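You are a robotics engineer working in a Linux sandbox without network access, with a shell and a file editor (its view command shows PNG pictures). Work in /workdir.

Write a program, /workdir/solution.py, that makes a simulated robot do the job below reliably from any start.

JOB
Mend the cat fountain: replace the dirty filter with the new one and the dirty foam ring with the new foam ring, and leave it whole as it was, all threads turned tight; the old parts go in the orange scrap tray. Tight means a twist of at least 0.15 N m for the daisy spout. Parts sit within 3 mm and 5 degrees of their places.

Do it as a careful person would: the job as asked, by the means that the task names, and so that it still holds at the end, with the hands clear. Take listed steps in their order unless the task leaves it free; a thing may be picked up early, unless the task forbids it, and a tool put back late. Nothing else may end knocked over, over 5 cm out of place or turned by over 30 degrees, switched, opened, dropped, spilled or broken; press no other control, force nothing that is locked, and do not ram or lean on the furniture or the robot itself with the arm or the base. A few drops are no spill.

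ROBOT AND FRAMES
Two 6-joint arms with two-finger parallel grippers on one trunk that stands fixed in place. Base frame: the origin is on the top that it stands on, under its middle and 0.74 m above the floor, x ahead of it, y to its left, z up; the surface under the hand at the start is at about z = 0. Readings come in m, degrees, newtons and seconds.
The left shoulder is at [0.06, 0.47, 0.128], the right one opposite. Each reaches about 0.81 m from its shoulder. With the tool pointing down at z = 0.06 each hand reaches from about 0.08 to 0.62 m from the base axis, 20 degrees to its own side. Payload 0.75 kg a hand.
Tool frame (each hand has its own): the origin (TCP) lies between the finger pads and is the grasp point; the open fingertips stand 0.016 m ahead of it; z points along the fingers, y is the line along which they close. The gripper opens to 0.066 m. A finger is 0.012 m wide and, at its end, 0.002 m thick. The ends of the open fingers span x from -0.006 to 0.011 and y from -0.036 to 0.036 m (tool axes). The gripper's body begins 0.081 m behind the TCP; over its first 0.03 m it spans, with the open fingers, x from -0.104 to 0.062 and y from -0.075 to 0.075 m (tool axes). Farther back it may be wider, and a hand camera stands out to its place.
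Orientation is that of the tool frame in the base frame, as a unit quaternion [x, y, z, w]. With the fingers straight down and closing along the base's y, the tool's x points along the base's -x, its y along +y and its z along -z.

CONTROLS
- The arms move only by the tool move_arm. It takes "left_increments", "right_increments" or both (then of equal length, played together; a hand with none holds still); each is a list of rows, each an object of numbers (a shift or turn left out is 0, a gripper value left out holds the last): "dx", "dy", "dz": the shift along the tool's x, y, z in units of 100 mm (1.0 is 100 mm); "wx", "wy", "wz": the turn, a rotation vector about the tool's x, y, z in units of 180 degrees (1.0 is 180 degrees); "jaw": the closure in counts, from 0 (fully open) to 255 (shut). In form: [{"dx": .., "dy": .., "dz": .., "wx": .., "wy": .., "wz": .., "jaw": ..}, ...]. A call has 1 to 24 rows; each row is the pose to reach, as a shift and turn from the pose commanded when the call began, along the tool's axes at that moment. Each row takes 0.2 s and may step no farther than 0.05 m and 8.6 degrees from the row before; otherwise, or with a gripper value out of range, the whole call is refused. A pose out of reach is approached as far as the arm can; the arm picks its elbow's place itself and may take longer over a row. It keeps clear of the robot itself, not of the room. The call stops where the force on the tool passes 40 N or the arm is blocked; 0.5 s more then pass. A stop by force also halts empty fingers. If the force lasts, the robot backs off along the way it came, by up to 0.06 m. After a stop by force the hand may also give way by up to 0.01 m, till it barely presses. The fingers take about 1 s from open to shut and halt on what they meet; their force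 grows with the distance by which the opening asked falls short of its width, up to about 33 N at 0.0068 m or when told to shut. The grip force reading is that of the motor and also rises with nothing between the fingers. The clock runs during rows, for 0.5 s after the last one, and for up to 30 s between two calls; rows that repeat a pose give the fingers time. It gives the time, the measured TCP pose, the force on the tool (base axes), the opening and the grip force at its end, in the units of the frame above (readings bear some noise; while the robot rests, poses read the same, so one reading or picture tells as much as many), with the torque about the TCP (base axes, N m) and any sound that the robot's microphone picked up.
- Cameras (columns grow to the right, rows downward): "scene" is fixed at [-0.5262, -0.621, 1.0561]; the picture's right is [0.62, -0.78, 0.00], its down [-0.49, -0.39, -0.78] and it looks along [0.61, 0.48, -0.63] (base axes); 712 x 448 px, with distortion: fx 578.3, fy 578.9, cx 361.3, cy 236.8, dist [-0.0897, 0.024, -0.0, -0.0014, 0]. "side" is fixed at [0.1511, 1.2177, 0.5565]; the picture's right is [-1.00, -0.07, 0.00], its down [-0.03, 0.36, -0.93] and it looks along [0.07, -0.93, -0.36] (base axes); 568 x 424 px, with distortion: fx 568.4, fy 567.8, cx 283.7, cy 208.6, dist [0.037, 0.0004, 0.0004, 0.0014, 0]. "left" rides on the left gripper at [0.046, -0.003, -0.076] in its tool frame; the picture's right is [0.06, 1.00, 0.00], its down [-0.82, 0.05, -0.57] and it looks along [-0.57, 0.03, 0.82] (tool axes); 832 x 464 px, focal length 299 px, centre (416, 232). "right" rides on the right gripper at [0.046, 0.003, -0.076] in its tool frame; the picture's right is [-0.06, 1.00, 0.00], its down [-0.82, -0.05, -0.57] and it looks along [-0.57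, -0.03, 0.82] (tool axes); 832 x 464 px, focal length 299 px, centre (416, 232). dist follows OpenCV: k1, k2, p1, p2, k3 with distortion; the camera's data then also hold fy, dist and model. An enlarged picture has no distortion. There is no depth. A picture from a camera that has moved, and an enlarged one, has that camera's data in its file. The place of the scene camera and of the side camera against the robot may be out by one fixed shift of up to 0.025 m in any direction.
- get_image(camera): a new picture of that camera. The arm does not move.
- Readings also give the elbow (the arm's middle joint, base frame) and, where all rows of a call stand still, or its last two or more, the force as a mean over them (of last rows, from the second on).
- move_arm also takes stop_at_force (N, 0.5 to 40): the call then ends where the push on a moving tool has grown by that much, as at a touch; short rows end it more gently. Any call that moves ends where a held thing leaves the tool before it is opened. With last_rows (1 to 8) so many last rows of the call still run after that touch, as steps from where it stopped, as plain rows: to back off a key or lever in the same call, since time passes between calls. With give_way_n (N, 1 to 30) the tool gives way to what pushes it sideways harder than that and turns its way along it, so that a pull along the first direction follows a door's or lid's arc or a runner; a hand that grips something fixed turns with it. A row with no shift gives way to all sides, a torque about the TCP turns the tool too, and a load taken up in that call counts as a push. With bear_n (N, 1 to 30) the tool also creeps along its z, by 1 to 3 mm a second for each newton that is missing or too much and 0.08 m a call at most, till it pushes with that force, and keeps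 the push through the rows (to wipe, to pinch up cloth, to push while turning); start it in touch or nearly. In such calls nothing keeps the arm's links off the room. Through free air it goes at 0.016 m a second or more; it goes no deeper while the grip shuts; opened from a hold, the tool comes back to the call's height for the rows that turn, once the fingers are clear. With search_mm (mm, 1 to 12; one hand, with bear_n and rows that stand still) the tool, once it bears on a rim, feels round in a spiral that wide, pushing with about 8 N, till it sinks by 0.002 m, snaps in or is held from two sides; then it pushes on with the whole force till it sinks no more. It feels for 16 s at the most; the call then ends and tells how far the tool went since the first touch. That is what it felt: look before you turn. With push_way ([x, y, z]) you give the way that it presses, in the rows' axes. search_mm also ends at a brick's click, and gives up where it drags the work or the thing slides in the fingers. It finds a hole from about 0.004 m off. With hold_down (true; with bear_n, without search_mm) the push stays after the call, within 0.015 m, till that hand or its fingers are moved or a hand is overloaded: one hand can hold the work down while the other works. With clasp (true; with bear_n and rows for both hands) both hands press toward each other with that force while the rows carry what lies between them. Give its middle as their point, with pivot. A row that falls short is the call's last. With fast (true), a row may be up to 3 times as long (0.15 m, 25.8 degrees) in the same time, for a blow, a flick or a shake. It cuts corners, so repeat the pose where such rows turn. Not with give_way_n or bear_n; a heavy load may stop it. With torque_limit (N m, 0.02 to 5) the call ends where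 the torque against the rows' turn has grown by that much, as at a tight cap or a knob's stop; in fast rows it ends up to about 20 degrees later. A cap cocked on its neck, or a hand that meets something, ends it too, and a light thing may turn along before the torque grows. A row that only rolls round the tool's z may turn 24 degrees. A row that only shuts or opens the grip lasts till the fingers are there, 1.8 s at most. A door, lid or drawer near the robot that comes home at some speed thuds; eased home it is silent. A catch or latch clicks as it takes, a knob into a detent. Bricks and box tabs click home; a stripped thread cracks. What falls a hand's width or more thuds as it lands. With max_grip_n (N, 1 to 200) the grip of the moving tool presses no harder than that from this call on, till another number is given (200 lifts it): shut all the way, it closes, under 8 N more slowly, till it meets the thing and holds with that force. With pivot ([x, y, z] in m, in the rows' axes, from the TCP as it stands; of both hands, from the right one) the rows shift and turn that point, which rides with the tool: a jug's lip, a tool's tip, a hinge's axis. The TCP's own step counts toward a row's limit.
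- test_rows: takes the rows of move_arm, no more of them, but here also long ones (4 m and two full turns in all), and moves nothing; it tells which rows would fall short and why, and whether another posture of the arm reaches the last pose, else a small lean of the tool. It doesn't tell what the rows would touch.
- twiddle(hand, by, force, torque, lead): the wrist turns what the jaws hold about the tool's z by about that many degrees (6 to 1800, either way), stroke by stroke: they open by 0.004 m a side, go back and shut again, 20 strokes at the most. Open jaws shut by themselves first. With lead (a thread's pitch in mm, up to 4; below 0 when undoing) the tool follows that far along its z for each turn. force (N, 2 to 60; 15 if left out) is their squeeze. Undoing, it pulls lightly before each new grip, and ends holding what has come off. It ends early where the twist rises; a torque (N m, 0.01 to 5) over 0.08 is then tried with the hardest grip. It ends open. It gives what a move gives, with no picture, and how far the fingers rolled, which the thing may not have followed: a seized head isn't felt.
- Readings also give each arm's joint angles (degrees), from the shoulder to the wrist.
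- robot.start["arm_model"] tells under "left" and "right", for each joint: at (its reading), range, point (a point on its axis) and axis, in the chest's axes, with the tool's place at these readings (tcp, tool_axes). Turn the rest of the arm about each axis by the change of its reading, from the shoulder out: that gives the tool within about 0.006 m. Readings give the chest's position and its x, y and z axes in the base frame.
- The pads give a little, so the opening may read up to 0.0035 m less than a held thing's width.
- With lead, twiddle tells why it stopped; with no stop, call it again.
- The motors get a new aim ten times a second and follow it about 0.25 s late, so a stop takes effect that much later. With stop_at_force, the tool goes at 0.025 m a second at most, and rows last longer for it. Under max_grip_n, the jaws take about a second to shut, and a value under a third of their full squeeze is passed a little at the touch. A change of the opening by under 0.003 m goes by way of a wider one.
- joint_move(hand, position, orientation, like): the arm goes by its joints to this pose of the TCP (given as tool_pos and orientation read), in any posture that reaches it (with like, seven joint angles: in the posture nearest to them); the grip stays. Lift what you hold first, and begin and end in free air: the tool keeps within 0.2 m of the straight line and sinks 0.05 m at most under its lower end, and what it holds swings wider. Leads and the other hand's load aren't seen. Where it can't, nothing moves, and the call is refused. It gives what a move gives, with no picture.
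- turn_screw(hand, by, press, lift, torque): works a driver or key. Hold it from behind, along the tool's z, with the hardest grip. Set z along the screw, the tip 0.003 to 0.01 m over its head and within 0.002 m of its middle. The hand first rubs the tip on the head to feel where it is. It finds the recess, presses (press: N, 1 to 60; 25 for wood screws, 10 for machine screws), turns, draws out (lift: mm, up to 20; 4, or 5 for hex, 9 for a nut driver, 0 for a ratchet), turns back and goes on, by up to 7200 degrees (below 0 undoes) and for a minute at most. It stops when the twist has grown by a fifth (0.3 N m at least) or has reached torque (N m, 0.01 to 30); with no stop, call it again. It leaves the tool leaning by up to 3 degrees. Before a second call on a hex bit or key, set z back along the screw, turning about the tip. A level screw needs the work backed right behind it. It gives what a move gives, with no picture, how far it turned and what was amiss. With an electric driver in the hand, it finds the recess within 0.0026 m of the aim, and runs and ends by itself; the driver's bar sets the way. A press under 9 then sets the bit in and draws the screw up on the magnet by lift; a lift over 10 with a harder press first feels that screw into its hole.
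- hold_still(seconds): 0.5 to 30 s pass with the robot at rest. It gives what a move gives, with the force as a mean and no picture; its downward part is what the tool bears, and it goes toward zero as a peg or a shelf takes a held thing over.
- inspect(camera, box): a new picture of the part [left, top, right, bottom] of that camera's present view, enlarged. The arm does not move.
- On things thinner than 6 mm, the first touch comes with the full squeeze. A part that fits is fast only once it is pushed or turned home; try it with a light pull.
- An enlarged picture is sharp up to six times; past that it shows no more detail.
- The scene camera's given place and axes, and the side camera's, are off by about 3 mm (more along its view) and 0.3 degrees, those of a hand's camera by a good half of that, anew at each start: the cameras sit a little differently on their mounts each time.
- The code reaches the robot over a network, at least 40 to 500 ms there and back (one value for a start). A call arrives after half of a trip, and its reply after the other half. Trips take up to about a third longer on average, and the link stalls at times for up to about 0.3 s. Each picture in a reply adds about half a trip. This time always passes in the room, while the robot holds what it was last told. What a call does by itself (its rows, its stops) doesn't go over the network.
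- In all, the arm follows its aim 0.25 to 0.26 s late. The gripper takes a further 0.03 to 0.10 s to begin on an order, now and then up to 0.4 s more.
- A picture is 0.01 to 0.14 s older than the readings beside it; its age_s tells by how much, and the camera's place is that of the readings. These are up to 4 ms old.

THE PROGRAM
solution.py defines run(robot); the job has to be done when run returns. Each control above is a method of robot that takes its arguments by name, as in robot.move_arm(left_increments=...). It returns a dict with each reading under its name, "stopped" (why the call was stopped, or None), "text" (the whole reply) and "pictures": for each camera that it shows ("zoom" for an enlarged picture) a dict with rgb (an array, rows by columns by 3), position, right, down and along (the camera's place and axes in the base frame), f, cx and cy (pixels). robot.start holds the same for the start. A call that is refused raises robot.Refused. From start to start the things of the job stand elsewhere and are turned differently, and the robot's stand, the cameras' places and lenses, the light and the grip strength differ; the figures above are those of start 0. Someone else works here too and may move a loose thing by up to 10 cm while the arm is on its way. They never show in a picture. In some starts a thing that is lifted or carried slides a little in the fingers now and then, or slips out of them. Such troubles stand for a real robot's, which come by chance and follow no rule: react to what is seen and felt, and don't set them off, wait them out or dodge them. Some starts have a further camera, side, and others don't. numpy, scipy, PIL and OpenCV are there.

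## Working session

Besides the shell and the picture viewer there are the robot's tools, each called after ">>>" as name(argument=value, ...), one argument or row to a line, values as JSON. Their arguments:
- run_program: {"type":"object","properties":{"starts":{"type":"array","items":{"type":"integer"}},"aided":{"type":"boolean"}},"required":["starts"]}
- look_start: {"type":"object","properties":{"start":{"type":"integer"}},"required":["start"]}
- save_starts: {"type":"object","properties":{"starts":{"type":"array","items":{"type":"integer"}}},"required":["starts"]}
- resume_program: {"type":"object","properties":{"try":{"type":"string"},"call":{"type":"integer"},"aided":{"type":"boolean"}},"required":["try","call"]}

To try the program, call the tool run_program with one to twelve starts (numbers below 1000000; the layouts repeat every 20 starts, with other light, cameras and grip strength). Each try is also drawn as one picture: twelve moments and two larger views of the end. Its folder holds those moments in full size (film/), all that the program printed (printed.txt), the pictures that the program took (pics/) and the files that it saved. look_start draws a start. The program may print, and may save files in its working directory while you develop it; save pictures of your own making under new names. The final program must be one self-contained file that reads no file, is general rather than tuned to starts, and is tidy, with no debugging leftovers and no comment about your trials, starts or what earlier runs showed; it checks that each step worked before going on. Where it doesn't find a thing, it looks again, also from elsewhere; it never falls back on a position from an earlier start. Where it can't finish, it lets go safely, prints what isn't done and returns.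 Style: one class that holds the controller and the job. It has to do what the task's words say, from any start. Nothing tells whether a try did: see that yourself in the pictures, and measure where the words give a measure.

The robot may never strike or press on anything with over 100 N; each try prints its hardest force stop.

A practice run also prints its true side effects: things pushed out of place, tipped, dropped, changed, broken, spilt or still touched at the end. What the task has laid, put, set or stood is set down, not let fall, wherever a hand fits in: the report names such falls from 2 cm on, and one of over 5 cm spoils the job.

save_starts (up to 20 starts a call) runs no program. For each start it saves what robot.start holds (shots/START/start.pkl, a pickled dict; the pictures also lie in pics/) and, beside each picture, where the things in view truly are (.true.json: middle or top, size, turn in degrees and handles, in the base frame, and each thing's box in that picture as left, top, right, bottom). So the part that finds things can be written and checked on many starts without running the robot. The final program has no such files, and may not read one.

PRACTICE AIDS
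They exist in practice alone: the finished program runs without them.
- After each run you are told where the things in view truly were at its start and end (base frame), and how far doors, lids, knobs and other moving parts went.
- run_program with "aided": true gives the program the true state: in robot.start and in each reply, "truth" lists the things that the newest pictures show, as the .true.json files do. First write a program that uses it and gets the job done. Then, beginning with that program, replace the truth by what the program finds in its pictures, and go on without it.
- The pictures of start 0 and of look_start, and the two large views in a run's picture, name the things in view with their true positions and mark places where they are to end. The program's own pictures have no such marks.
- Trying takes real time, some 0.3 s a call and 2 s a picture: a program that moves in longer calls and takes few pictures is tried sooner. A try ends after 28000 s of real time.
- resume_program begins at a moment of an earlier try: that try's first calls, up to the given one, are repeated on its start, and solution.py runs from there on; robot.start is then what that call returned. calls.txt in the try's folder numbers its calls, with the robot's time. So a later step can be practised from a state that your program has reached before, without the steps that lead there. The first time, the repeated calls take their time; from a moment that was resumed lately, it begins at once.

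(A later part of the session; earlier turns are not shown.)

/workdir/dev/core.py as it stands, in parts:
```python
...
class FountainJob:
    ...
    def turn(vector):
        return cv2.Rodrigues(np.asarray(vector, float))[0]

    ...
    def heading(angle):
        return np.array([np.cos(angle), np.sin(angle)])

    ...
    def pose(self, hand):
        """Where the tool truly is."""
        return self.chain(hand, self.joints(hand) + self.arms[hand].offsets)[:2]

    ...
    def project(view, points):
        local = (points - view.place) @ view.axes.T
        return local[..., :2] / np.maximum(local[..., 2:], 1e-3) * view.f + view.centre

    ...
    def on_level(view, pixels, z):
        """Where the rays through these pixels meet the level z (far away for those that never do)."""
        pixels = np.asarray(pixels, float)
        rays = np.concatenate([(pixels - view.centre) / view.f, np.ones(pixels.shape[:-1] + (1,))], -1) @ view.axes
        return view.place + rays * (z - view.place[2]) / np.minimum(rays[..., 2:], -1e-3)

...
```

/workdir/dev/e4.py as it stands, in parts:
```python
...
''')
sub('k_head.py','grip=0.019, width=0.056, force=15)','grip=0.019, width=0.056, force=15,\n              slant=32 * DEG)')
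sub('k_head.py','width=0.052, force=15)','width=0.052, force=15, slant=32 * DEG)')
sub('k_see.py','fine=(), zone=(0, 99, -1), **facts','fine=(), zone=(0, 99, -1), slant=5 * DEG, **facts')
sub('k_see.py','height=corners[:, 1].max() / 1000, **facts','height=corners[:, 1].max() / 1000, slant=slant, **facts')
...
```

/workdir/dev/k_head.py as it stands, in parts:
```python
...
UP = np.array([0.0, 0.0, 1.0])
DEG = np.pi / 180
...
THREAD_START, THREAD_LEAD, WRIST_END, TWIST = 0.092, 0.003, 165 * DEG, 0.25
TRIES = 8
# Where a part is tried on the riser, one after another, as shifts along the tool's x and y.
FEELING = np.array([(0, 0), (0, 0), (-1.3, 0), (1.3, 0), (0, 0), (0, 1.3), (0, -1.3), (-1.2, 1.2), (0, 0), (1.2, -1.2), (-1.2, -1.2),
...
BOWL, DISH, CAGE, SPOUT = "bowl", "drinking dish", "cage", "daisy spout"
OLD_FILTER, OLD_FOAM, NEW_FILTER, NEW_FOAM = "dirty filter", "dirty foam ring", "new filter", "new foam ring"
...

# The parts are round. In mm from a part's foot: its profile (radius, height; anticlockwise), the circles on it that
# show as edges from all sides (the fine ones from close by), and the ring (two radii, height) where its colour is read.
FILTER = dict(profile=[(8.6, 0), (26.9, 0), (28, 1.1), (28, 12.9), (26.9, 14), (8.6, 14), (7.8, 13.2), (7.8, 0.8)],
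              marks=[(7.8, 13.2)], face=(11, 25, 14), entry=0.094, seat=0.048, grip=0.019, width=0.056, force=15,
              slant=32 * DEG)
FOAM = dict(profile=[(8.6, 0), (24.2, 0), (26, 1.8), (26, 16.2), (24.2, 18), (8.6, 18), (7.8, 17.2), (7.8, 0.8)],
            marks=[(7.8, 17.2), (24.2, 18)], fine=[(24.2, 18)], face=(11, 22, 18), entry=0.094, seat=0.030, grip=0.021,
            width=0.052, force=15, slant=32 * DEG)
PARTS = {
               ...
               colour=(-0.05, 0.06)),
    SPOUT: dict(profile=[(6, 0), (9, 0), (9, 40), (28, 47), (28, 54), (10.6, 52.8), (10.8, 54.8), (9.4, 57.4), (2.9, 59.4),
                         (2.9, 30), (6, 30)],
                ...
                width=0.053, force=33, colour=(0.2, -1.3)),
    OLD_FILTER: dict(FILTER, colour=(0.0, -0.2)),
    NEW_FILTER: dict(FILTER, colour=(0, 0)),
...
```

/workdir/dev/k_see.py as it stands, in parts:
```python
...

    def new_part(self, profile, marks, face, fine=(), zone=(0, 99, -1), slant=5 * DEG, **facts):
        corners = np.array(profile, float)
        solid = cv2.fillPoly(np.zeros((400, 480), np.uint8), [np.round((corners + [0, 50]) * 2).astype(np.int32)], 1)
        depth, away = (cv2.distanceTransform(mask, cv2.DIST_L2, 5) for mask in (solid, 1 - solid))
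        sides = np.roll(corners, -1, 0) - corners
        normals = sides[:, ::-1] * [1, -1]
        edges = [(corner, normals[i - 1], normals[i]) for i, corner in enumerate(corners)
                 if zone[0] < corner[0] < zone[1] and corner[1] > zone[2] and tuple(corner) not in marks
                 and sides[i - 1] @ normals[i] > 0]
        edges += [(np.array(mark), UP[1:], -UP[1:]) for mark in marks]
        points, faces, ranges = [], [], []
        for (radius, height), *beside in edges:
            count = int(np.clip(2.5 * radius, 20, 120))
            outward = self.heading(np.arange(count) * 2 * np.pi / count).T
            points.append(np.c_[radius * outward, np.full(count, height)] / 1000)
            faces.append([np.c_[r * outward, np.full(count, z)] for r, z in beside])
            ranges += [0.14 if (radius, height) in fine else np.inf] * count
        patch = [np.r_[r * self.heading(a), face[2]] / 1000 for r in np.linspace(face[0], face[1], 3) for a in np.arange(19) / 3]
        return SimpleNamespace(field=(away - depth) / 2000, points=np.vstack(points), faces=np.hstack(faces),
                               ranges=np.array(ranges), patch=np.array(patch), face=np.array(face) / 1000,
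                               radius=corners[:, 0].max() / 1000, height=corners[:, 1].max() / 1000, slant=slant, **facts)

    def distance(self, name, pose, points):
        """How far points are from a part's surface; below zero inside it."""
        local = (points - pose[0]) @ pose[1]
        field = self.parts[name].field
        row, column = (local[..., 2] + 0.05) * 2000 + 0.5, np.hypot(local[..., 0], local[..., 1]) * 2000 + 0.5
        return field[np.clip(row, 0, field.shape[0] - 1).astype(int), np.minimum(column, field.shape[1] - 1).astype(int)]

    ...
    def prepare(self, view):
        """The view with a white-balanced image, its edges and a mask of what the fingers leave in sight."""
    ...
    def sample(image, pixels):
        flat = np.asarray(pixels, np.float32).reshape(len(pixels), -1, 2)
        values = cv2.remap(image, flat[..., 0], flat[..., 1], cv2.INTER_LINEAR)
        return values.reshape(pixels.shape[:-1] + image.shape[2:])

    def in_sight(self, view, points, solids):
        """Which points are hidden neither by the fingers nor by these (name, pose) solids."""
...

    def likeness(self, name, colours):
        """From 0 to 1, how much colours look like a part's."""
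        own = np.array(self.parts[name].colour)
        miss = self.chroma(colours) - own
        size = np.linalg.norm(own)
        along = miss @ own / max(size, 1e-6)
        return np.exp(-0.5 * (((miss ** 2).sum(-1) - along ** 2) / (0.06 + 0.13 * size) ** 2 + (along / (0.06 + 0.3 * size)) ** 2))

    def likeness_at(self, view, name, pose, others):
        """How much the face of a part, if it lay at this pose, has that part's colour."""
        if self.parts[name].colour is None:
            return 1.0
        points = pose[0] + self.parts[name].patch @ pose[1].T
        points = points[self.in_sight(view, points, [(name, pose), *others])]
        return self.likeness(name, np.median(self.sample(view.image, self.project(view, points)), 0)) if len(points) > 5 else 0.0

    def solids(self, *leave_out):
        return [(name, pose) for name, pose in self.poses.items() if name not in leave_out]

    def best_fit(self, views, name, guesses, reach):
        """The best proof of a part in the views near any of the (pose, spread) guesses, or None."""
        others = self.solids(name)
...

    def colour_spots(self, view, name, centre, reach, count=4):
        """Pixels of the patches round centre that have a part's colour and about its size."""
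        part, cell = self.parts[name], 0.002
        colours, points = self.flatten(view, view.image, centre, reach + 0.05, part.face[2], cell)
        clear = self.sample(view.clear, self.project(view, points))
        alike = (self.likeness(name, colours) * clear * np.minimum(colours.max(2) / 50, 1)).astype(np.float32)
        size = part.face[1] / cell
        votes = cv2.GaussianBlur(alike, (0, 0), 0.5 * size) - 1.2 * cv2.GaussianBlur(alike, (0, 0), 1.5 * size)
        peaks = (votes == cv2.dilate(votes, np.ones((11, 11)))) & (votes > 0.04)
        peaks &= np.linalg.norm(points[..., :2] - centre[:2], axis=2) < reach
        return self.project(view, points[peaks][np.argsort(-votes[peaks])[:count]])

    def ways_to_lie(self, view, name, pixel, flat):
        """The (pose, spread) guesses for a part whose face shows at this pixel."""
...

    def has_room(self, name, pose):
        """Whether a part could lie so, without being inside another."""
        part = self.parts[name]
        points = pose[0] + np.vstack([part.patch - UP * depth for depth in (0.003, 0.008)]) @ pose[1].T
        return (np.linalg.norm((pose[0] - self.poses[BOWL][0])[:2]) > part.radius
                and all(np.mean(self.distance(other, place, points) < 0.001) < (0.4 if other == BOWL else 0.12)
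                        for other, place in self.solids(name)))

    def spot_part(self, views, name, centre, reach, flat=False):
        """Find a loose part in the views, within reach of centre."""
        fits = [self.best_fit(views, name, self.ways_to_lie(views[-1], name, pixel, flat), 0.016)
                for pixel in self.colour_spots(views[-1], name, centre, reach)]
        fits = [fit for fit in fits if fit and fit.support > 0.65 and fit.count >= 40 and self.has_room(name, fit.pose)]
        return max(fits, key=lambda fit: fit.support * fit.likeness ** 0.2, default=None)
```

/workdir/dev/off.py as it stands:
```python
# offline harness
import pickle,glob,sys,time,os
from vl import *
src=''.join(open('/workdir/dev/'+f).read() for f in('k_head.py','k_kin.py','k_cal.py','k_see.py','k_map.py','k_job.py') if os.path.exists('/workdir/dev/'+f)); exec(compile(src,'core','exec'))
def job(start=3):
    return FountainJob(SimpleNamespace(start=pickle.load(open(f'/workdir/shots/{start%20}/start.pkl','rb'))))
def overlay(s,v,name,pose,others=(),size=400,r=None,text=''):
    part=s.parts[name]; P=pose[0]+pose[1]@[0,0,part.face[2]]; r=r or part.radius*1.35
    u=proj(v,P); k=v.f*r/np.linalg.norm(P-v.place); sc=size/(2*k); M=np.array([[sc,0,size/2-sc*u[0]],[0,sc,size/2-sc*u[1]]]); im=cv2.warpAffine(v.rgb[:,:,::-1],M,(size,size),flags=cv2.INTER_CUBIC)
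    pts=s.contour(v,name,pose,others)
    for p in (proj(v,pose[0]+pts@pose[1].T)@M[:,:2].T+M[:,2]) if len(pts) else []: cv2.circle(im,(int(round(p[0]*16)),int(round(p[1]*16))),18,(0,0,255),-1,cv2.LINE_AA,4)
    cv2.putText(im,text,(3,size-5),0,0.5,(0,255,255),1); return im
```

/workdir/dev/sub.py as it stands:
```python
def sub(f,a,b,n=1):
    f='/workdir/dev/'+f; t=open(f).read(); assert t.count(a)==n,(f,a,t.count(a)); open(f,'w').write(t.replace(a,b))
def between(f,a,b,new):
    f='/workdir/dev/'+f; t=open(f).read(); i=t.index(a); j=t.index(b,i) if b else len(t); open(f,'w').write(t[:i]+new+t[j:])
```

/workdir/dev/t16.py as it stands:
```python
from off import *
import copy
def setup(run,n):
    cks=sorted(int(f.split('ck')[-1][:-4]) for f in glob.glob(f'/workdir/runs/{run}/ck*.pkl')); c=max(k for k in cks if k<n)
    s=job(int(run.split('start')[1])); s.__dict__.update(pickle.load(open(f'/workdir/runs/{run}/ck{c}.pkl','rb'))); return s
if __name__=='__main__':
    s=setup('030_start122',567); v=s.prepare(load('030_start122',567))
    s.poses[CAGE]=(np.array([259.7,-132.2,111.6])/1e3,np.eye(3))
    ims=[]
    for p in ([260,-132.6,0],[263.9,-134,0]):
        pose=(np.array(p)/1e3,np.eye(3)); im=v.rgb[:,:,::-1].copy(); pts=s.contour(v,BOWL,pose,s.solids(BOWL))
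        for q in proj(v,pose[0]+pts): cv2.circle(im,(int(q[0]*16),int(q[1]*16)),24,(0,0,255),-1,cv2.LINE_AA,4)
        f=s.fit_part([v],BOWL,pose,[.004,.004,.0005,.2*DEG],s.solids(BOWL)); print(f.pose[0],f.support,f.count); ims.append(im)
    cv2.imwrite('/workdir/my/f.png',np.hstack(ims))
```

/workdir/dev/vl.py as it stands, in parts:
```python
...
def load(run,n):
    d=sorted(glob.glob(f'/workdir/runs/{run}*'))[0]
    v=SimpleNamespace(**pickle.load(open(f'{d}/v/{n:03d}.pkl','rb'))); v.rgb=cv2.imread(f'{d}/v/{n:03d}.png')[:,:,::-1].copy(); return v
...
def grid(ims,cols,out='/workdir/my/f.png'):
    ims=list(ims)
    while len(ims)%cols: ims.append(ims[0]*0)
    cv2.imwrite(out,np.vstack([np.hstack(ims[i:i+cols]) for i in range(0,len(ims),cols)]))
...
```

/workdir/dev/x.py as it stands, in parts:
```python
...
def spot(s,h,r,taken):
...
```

View /workdir/my/f.png

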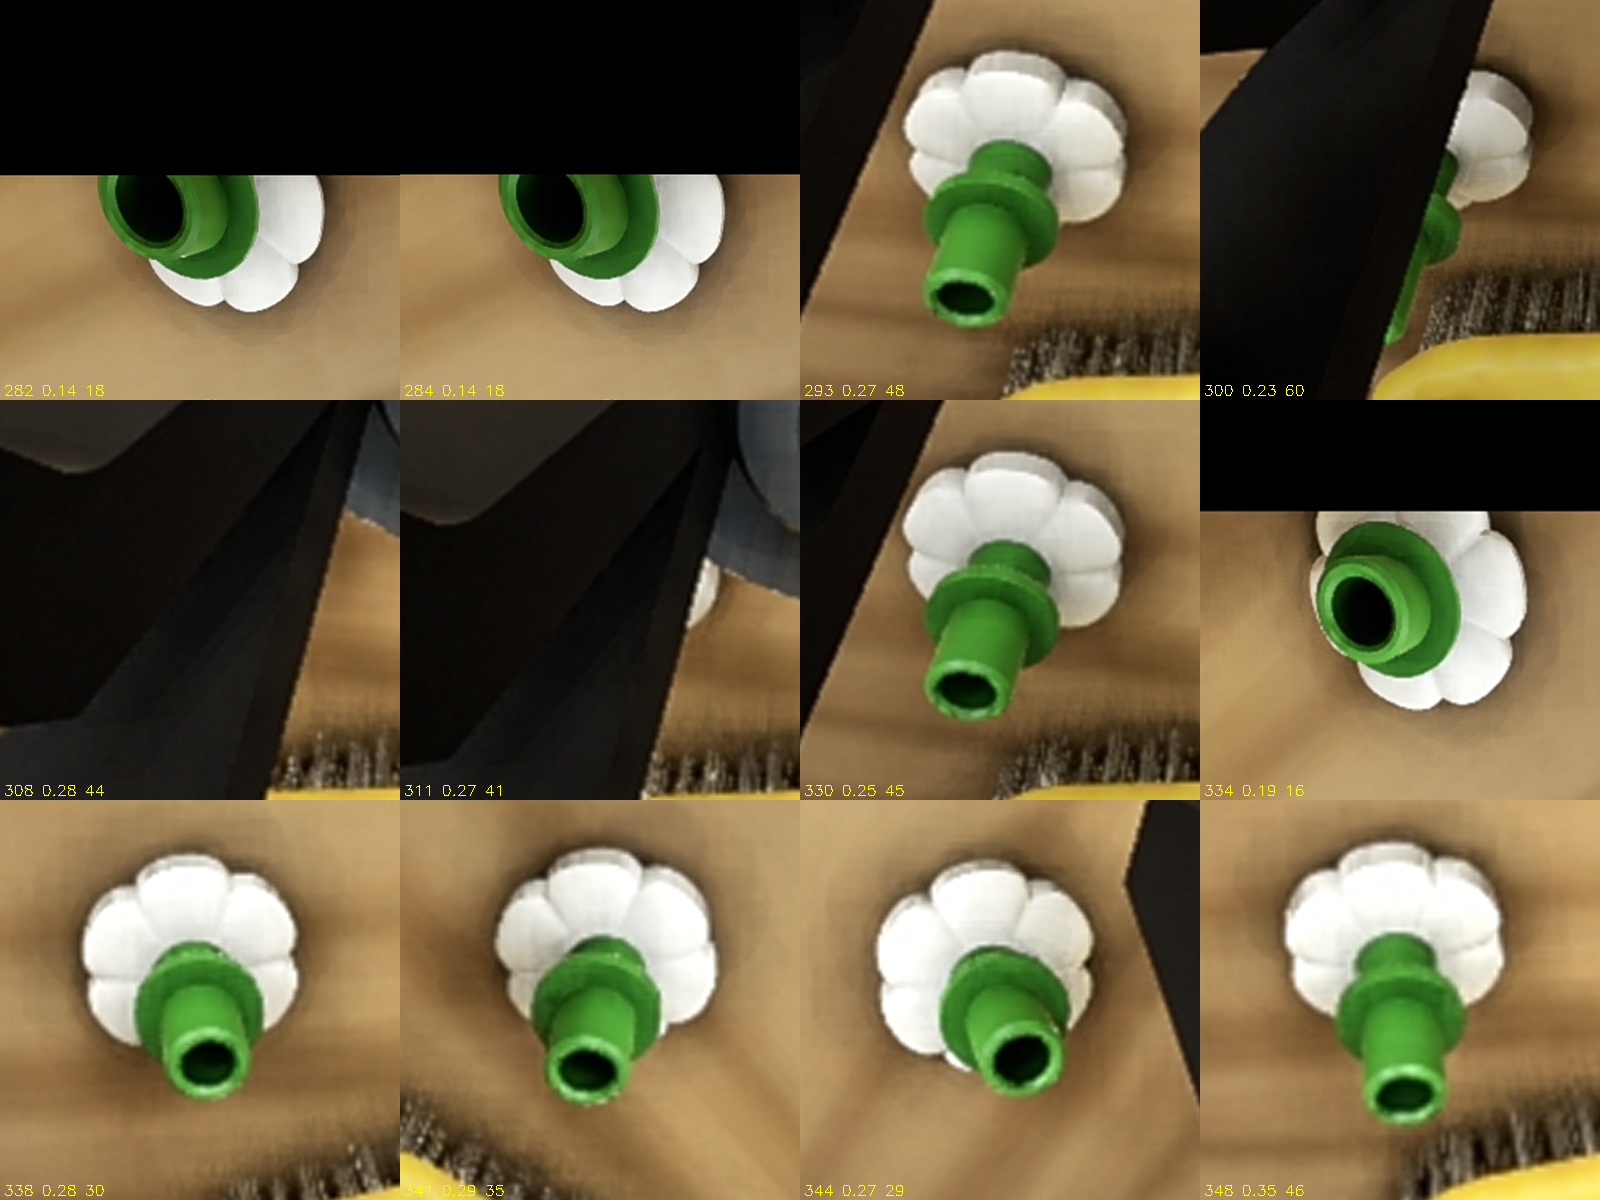

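```bash
cd /workdir/dev; for f in head kin cal see map job; do cp k_$f.py v4_$f.py; done; cat > p3.py <<'E'
from sub import sub,between
sub('k_head.py','''# The parts are round. In mm from a part's foot: its profile (radius, height; anticlockwise), the circles on it that
# show as edges from all sides (the fine ones from close by), and the ring (two radii, height) where its colour is read.
''','''# The parts are round. In mm from a part's foot: its profile (radius, height; anticlockwise), the circles on it that
# show as edges from all sides (the fine ones from close by), and the face (two radii, height) and the flank (radius,
# two heights) where its colour is read. topples gives the leans, in degrees, at which it can come to rest after a fall.
''')
sub('k_head.py','''marks=[(7.8, 13.2)], face=(11, 25, 14), entry=0.094, seat=0.048, grip=0.019, width=0.056, force=15,
              slant=32 * DEG)''','''marks=[(7.8, 13.2)], face=(11, 25, 14), flank=(28, 3, 11), topples=(90,), entry=0.094, seat=0.048,
              grip=0.019, width=0.056, force=15, slant=32 * DEG)''')
sub('k_head.py','''face=(11, 22, 18), entry=0.094, seat=0.030, grip=0.021,
            width=0.052, force=15, slant=32 * DEG)''','''face=(11, 22, 18), flank=(26, 4, 14), topples=(90,),
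            entry=0.094, seat=0.030, grip=0.021, width=0.052, force=15, slant=32 * DEG)''')
between('k_head.py','    SPOUT: dict(','    OLD_FILTER: dict','''    SPOUT: dict(profile=[(6, 0), (9, 0), (9, 22), (15, 22), (15, 25), (9, 25), (9, 44), (28, 47), (28, 54), (10.6, 52.8),
                         (10.8, 54.8), (9.4, 57.4), (2.9, 59.4), (2.9, 30), (6, 30)],
                marks=[(2.9, 59.4), (10.6, 52.8), (6, 0)], face=(4.5, 9, 58.3), flank=(9, 2, 20), zone=(3, 16, -1), topples=(69, 179),
                entry=0.104, seat=0.082, grip=0.054, width=0.053, force=33, colour=(0.2, -1.3), flank_colour=(-0.8, -1.05)),
''')
sub('k_head.py','TRIES = 8\n','TRIES, MOST_LEAN = 8, 50 * DEG\n')
sub('k_see.py','def new_part(self, profile, marks, face, fine=(), zone=(0, 99, -1), slant=5 * DEG, **facts):',
 'def new_part(self, profile, marks, face, flank=(0, 0, 0), fine=(), zone=(0, 99, -1), **facts):')
between('k_see.py','        patch = [np.r_','    def distance','''        spokes = self.heading(np.arange(19) / 3).T
        patch = np.array([np.r_[r * spoke, face[2]] for r in np.linspace(*face[:2], 3) for spoke in spokes])
        belt = np.array([np.r_[flank[0] * spoke, z] for z in np.linspace(*flank[1:], 3) for spoke in spokes])
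        return SimpleNamespace(**{"slant": 5 * DEG, "topples": (), "flank_colour": facts["colour"], **facts},
                               field=(away - depth) / 2000, points=np.vstack(points), faces=np.hstack(faces),
                               ranges=np.array(ranges), patch=patch / 1000, belt=belt / 1000, face=np.array(face) / 1000,
                               corners=corners / 1000, radius=corners[:, 0].max() / 1000, height=corners[:, 1].max() / 1000)

    @staticmethod
    def toppled(pose):
        return pose[1][2, 2] < np.cos(MOST_LEAN)

    def resting(self, name, spot, axes):
        """The pose in which a part with these axes touches down with its middle over this spot."""
        part, axis = self.parts[name], axes[:, 2]
        lowest = (part.corners @ [-np.linalg.norm(axis[:2]), axis[2]]).min()
        return spot - np.r_[axis[:2] * part.height / 2, lowest], axes

''')
sub('k_see.py','''    def likeness(self, name, colours):
        """From 0 to 1, how much colours look like a part's."""
        own = np.array(self.parts[name].colour)
        miss''','''    def likeness(self, own, colours):
        """From 0 to 1, how much colours look like this one."""
        miss''')
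between('k_see.py','    def likeness_at','    def solids','''    def likeness_at(self, view, name, pose, others):
        """How much the face of a part that lay at this pose, or its flank if it has toppled, has the right colour."""
        part, likeness = self.parts[name], 0.0
        if part.colour is None:
            return 1.0
        for points, colour in [(part.patch, part.colour), (part.belt, part.flank_colour)][:1 + self.toppled(pose)]:
            points = pose[0] + points @ pose[1].T
            pixels = self.project(view, points[self.in_sight(view, points, [(name, pose), *others])])
            if len(pixels) > 5:
                likeness = max(likeness, self.likeness(colour, np.median(self.sample(view.image, pixels), 0)))
        return likeness

''')
sub('k_see.py','''    def colour_spots(self, view, name, centre, reach, count=4):
        """Pixels of the patches round centre that have a part's colour and about its size."""''','''    def colour_spots(self, view, name, colour, centre, reach, count=4):
        """Pixels of the patches round centre that have this colour and about a part's size."""''')
sub('k_see.py','self.likeness(name, colours) * clear','self.likeness(colour, colours) * clear')
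sub('k_see.py','''    def has_room''','''    def ways_to_topple(self, view, name, pixel):
        """The (pose, spread) guesses for a toppled part whose flank shows at this pixel."""
        part, guesses = self.parts[name], []
        for lean in part.topples:
            for yaw in np.arange(0, 360, 360 if lean > 170 else 15) * DEG:
                foot, axes = self.resting(name, np.zeros(3), self.turn(UP * yaw) @ self.turn([0, lean * DEG, 0]))
                flank = axes @ part.belt.mean(0)
                middle = self.on_level(view, pixel, foot[2] + flank[2])
                if np.linalg.norm((middle - self.poses[BOWL][0])[:2]) < 0.09:
                    middle = self.on_level(view, pixel, middle[2] + 0.008)
                guesses.append(((middle - flank, axes), [0.006, 0.006, 0.002, 8 * DEG]))
        return guesses

    def has_room''')
between('k_see.py','    def spot_part',None,'''    def spot_part(self, views, name, centre, reach, flat=False, toppled=False):
        """Find a loose part in the views, within reach of centre."""
        part, view = self.parts[name], views[-1]
        guesses = [self.ways_to_topple(view, name, pixel) if toppled else self.ways_to_lie(view, name, pixel, flat)
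                   for pixel in self.colour_spots(view, name, part.flank_colour if toppled else part.colour, centre, reach)]
        fits = [self.best_fit(views, name, ways, 0.016) for ways in guesses]
        fits = [fit for fit in fits if fit and fit.support > 0.65 and fit.count >= 40 and self.has_room(name, fit.pose)]
        return max(fits, key=lambda fit: fit.support * fit.likeness ** 0.2, default=None)
''')
E
python p3.py; cat > t29.py <<'E'
from t16 import *
run='038_start303'; s=setup(run,300); T=np.array([.480,.441,0.0]); ims=[]; del s.poses[SPOUT]
for n in (293,330,334,338,341,344,348,351,355,397,399,410):
    v=s.prepare(load(run,n)); t0=time.time()
    f=s.spot_part([v],SPOUT,T+[.04,.02,0],.16,toppled=True); g=s.spot_part([v],SPOUT,T+[.04,.02,0],.16)
    print(n,f and (f.pose[0]*1e3,f.pose[1][:,2],'%.2f %d %.2f'%(f.support,f.count,f.likeness)),g and g.support,'%.1f'%(time.time()-t0))
    ims.append(overlay(s,v,SPOUT,f.pose if f else (T+[0,0,.059],s.turn([0,np.pi,0])),r=.06,text=str(n)))
grid(ims,4)
E
python t29.py
```

```text
293 (array([480.4502, 441.2528,  60.2446]), array([ 0.0267, -0.0081, -0.9996]), '0.75 61 0.64') None 0.8
330 (array([479.2868, 441.1432,  60.7626]), array([ 0.0232, -0.0153, -0.9996]), '0.78 60 0.67') None 1.3
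334 (array([479.02  , 440.403 ,  62.6622]), array([ 0.0303, -0.0076, -0.9995]), '0.70 62 0.81') None 0.8
338 (array([479.5079, 440.5456,  59.4143]), array([ 0.0454,  0.0023, -0.999 ]), '0.81 61 0.76') None 1.0
341 (array([478.6269, 440.3264,  59.8236]), array([ 0.0368, -0.0109, -0.9993]), '0.76 60 0.69') None 1.0
344 (array([479.1236, 440.4968,  60.0831]), array([ 0.0271,  0.0011, -0.9996]), '0.81 61 0.81') None 1.0
348 (array([478.5788, 440.7569,  59.918 ]), array([ 0.0238,  0.0021, -0.9997]), '0.81 60 0.72') None 1.5
351 (array([479.0484, 440.2727,  60.1371]), array([ 0.0166, -0.0304, -0.9994]), '0.79 51 0.87') None 0.6
355 (array([479.2562, 440.9359,  61.3168]), array([ 0.0224, -0.0277, -0.9994]), '0.79 69 0.75') None 0.8
397 (array([478.124 , 439.4344,  59.4833]), array([ 0.0057, -0.0053, -1.    ]), '0.85 60 0.71') None 0.7
399 None None 0.6
410 (array([480.0354, 439.5274,  59.4374]), array([ 0.0421, -0.0065, -0.9991]), '0.74 61 0.73') None 0.7
```

View /workdir/my/f.png

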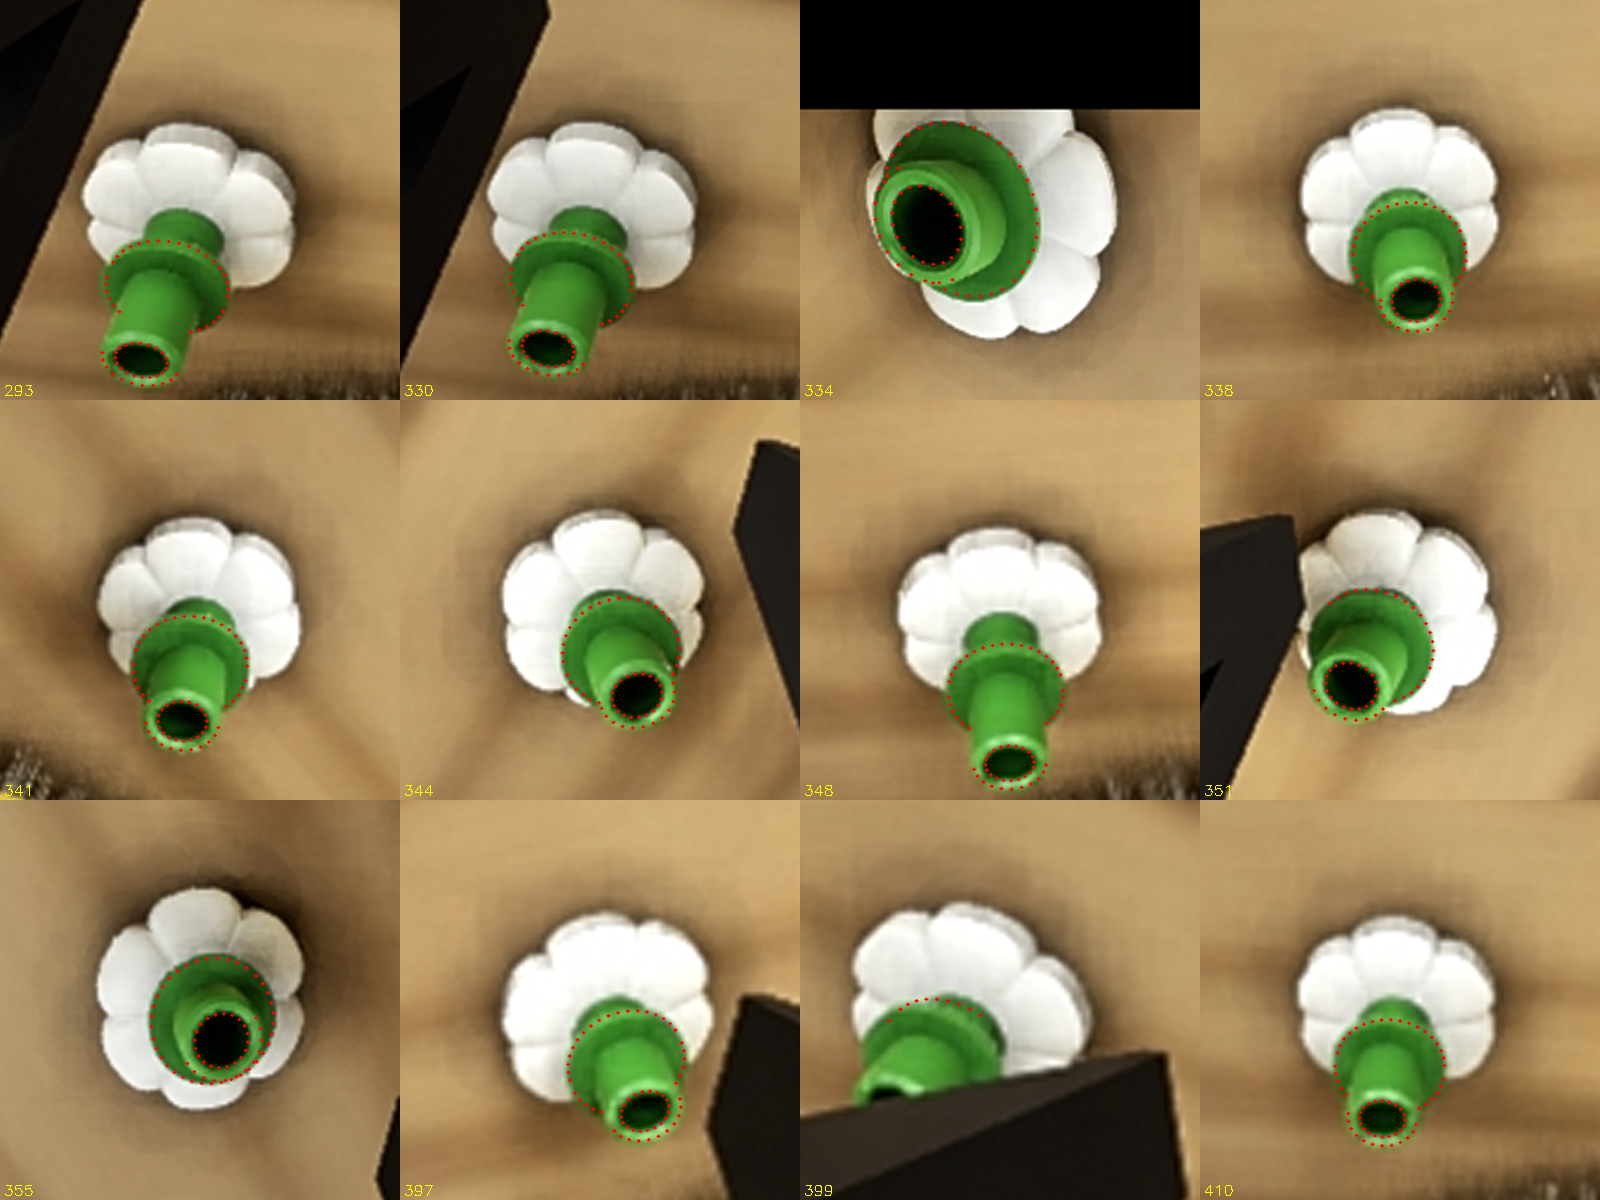

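```bash
cd /workdir/dev; wc -l k_*.py; cat k_head.py; cat mkx.sh mkfinal.sh
```

```text
   214 k_cal.py
   178 k_cal_v1.py
   210 k_cal_v2.py
     4 k_end.py
    96 k_head.py
   558 k_job.py
   468 k_job_v1.py
   495 k_job_v2.py
   531 k_job_v3.py
   283 k_kin.py
   205 k_kin_old.py
   202 k_kin_v2.py
   274 k_kin_v3.py
   288 k_map.py
   270 k_map_v1.py
   275 k_map_v3.py
   264 k_see.py
  4815 total
"""Mend the cat fountain: change its filter and foam ring and close it up again."""
from types import SimpleNamespace

import cv2
import numpy as np
from scipy.ndimage import distance_transform_edt, map_coordinates
from scipy.optimize import least_squares
from scipy.spatial.transform import Rotation

HANDS = ("left", "right")
JOINTS = [0, 1, 3, 4, 5, 6]
UP = np.array([0.0, 0.0, 1.0])
DEG = np.pi / 180

# Half the play that friction leaves in each joint, from the shoulder out, and the most that a joint sags.
PLAY, SAG = np.array([0.14, 0.85, 0.4, 0.13, 0.3, 0.15]) * DEG, 3 * DEG
# The fingers' widest opening, their tips' and their pads' lead on the tool's origin, and the push that tells of a touch.
OPEN, TIP, PAD, TOUCH = 0.066, 0.016, 0.01, 5.0

# The ring of dashes on the dish, and the views of it that calibrate an arm: side, back, height, pitch, roll.
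DASH_STEP, DASH_R, DASH_Z, DASH_AREA = 15 * DEG, 0.0803, 0.0098, 58e-6
CALIBRATION_VIEWS = [(0, 0.09, 0.24, 0, 0), (-35, 0.11, 0.21, -8, 8), (-70, 0.05, 0.2, 5, -8), (-20, 0.02, 0.2, 14, 0),
                     (10, 0.16, 0.19, -14, -8), (35, 0.1, 0.25, 0, 8), (70, 0.06, 0.19, 0, 8), (40, 0.02, 0.21, 14, -8),
                     (0, 0.07, 0.18, 0, 0)]

THREAD_START, THREAD_LEAD, WRIST_END, TWIST = 0.092, 0.003, 165 * DEG, 0.25
TRIES, MOST_LEAN = 8, 50 * DEG
# Where a part is tried on the riser, one after another, as shifts along the tool's x and y.
FEELING = np.array([(0, 0), (0, 0), (-1.3, 0), (1.3, 0), (0, 0), (0, 1.3), (0, -1.3), (-1.2, 1.2), (0, 0), (1.2, -1.2), (-1.2, -1.2),
                    (1.2, 1.2), (-2.6, 0), (2.6, 0), (0, 2.6), (0, -2.6), (-2, 2), (2, -2), (-2, -2), (2, 2)]) / 1000
TRAY_HALF, TRAY_RIM, TRAY_FLOOR = np.array([0.085, 0.06]), 0.025, 0.004
# The map of the room round the robot: its lowest corner, its cell and its count of cells.
MAP_CORNER, MAP_CELL, MAP_SHAPE = np.array([-0.15, -0.8, 0.0]), np.array([0.01, 0.01, 0.02]), (91, 161, 17)

BOWL, DISH, CAGE, SPOUT = "bowl", "drinking dish", "cage", "daisy spout"
OLD_FILTER, OLD_FOAM, NEW_FILTER, NEW_FOAM = "dirty filter", "dirty foam ring", "new filter", "new foam ring"
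RINGS = (OLD_FILTER, OLD_FOAM, NEW_FILTER, NEW_FOAM)

# The parts are round. In mm from a part's foot: its profile (radius, height; anticlockwise), the circles on it that
# show as edges from all sides (the fine ones from close by), and the face (two radii, height) and the flank (radius,
# two heights) where its colour is read. topples gives the leans, in degrees, at which it can come to rest after a fall.
FILTER = dict(profile=[(8.6, 0), (26.9, 0), (28, 1.1), (28, 12.9), (26.9, 14), (8.6, 14), (7.8, 13.2), (7.8, 0.8)],
              marks=[(7.8, 13.2)], face=(11, 25, 14), flank=(28, 3, 11), topples=(90,), entry=0.094, seat=0.048,
              grip=0.019, width=0.056, force=15, slant=32 * DEG)
FOAM = dict(profile=[(8.6, 0), (24.2, 0), (26, 1.8), (26, 16.2), (24.2, 18), (8.6, 18), (7.8, 17.2), (7.8, 0.8)],
            marks=[(7.8, 17.2), (24.2, 18)], fine=[(24.2, 18)], face=(11, 22, 18), flank=(26, 4, 14), topples=(90,),
            entry=0.094, seat=0.030, grip=0.021, width=0.052, force=15, slant=32 * DEG)
PARTS = {
    BOWL: dict(profile=[(0, 0), (85, 0), (93, 10), (95, 30), (95, 68), (94.3, 69.8), (93, 71.4), (91.3, 71.4), (90.5, 69.6),
                        (88, 16), (80, 8), (31, 8), (31, 30), (7, 30), (7, 80), (6, 80), (6, 92.7), (4.7, 94), (0, 94)],
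               marks=[], face=(91.5, 93, 71.4), zone=(80, 99, 60), colour=None),
    DISH: dict(profile=[(10.5, 0), (88, 0), (96.3, 8), (96.3, 18), (92, 18), (88, 10), (19, 10), (19, 40), (10.5, 40)],
               marks=[], face=(30, 70, 10), entry=0.094, seat=0.064, grip=0.038, width=0.038, force=33, colour=(0, 0)),
    CAGE: dict(profile=[(29.5, 0), (32, 0), (32, 28), (31.2, 29.2), (14, 30), (14, 42.8), (13, 44), (8.4, 44), (7.6, 43.2),
                        (7.6, 27.5)],
               marks=[(7.6, 43.2), (31.2, 29.2)], face=(18, 29, 29.5), entry=0.094, seat=0.035, grip=0.049, width=0.028, force=25,
               colour=(-0.05, 0.06)),
    SPOUT: dict(profile=[(6, 0), (9, 0), (9, 22), (15, 22), (15, 25), (9, 25), (9, 44), (28, 47), (28, 54), (10.6, 52.8),
                         (10.8, 54.8), (9.4, 57.4), (2.9, 59.4), (2.9, 30), (6, 30)],
                marks=[(2.9, 59.4), (10.6, 52.8), (6, 0)], face=(4.5, 9, 58.3), flank=(9, 2, 20), zone=(3, 16, -1), topples=(69, 179),
                entry=0.104, seat=0.082, grip=0.054, width=0.053, force=33, colour=(0.2, -1.3), flank_colour=(-0.8, -1.05)),
    OLD_FILTER: dict(FILTER, colour=(0.0, -0.2)),
    NEW_FILTER: dict(FILTER, colour=(0, 0)),
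    OLD_FOAM: dict(FOAM, colour=(0.14, -0.35)),
    NEW_FOAM: dict(FOAM, colour=(-0.8, 0.43)),
}

# How far from a part's contour an edge is sought, in pixels, in each round of a fit.
WINDOWS = (4, 3, 2, 1.5, 1.2, 1.2)

# A finger's sections in tool axes: z, least x, greatest x, thickness.
FINGER = np.array([(0.016, -0.004, 0.009, 0.002), (0.0, -0.009, 0.013, 0.008), (-0.025, -0.017, 0.02, 0.017),
                   (-0.05, -0.027, 0.028, 0.027), (-0.075, -0.027, 0.028, 0.04)])
# Rail, camera and bracket as boxes in tool axes.
HAND_BOXES = [((-0.025, -0.076, -0.11), (0.025, 0.076, -0.076)), ((0.02, -0.022, -0.11), (0.063, 0.022, -0.068)),
              ((-0.105, -0.04, -0.15), (-0.02, 0.04, -0.1))]


class Trouble(Exception):
    """A step did not work."""


class FountainJob:
    def __init__(self, robot):
        self.robot = robot
        self.state = robot.start
        self.arms = {hand: self.new_arm(hand) for hand in HANDS}
        self.parts = {name: self.new_part(**facts) for name, facts in PARTS.items()}
        self.poses = {}
        self.stack = [OLD_FOAM, OLD_FILTER, CAGE, DISH, SPOUT]
        self.main = self.tray = self.room = None
        self.spots = {}
        self.misses = dict.fromkeys(PARTS, 0)
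        self.failed_grasps = {name: [] for name in PARTS}
        self.heights = {name: [] for name in RINGS}

#!/bin/bash
# build an experiment: core parts + debugging wrapper + script
cd /workdir/dev
cat k_head.py k_kin.py k_cal.py $(ls k_see.py k_map.py k_job.py 2>/dev/null) > core.py
{ cat core.py; echo; echo "import sys; sys.path.insert(0,'/workdir/dev'); import dbg; from dbg import log; Dbg=dbg.make(FountainJob)"; cat $1; } > ../solution.py
#!/bin/bash
cd /workdir/dev; cat k_head.py k_kin.py k_cal.py k_see.py k_map.py k_job.py k_end.py > ../solution.py
```

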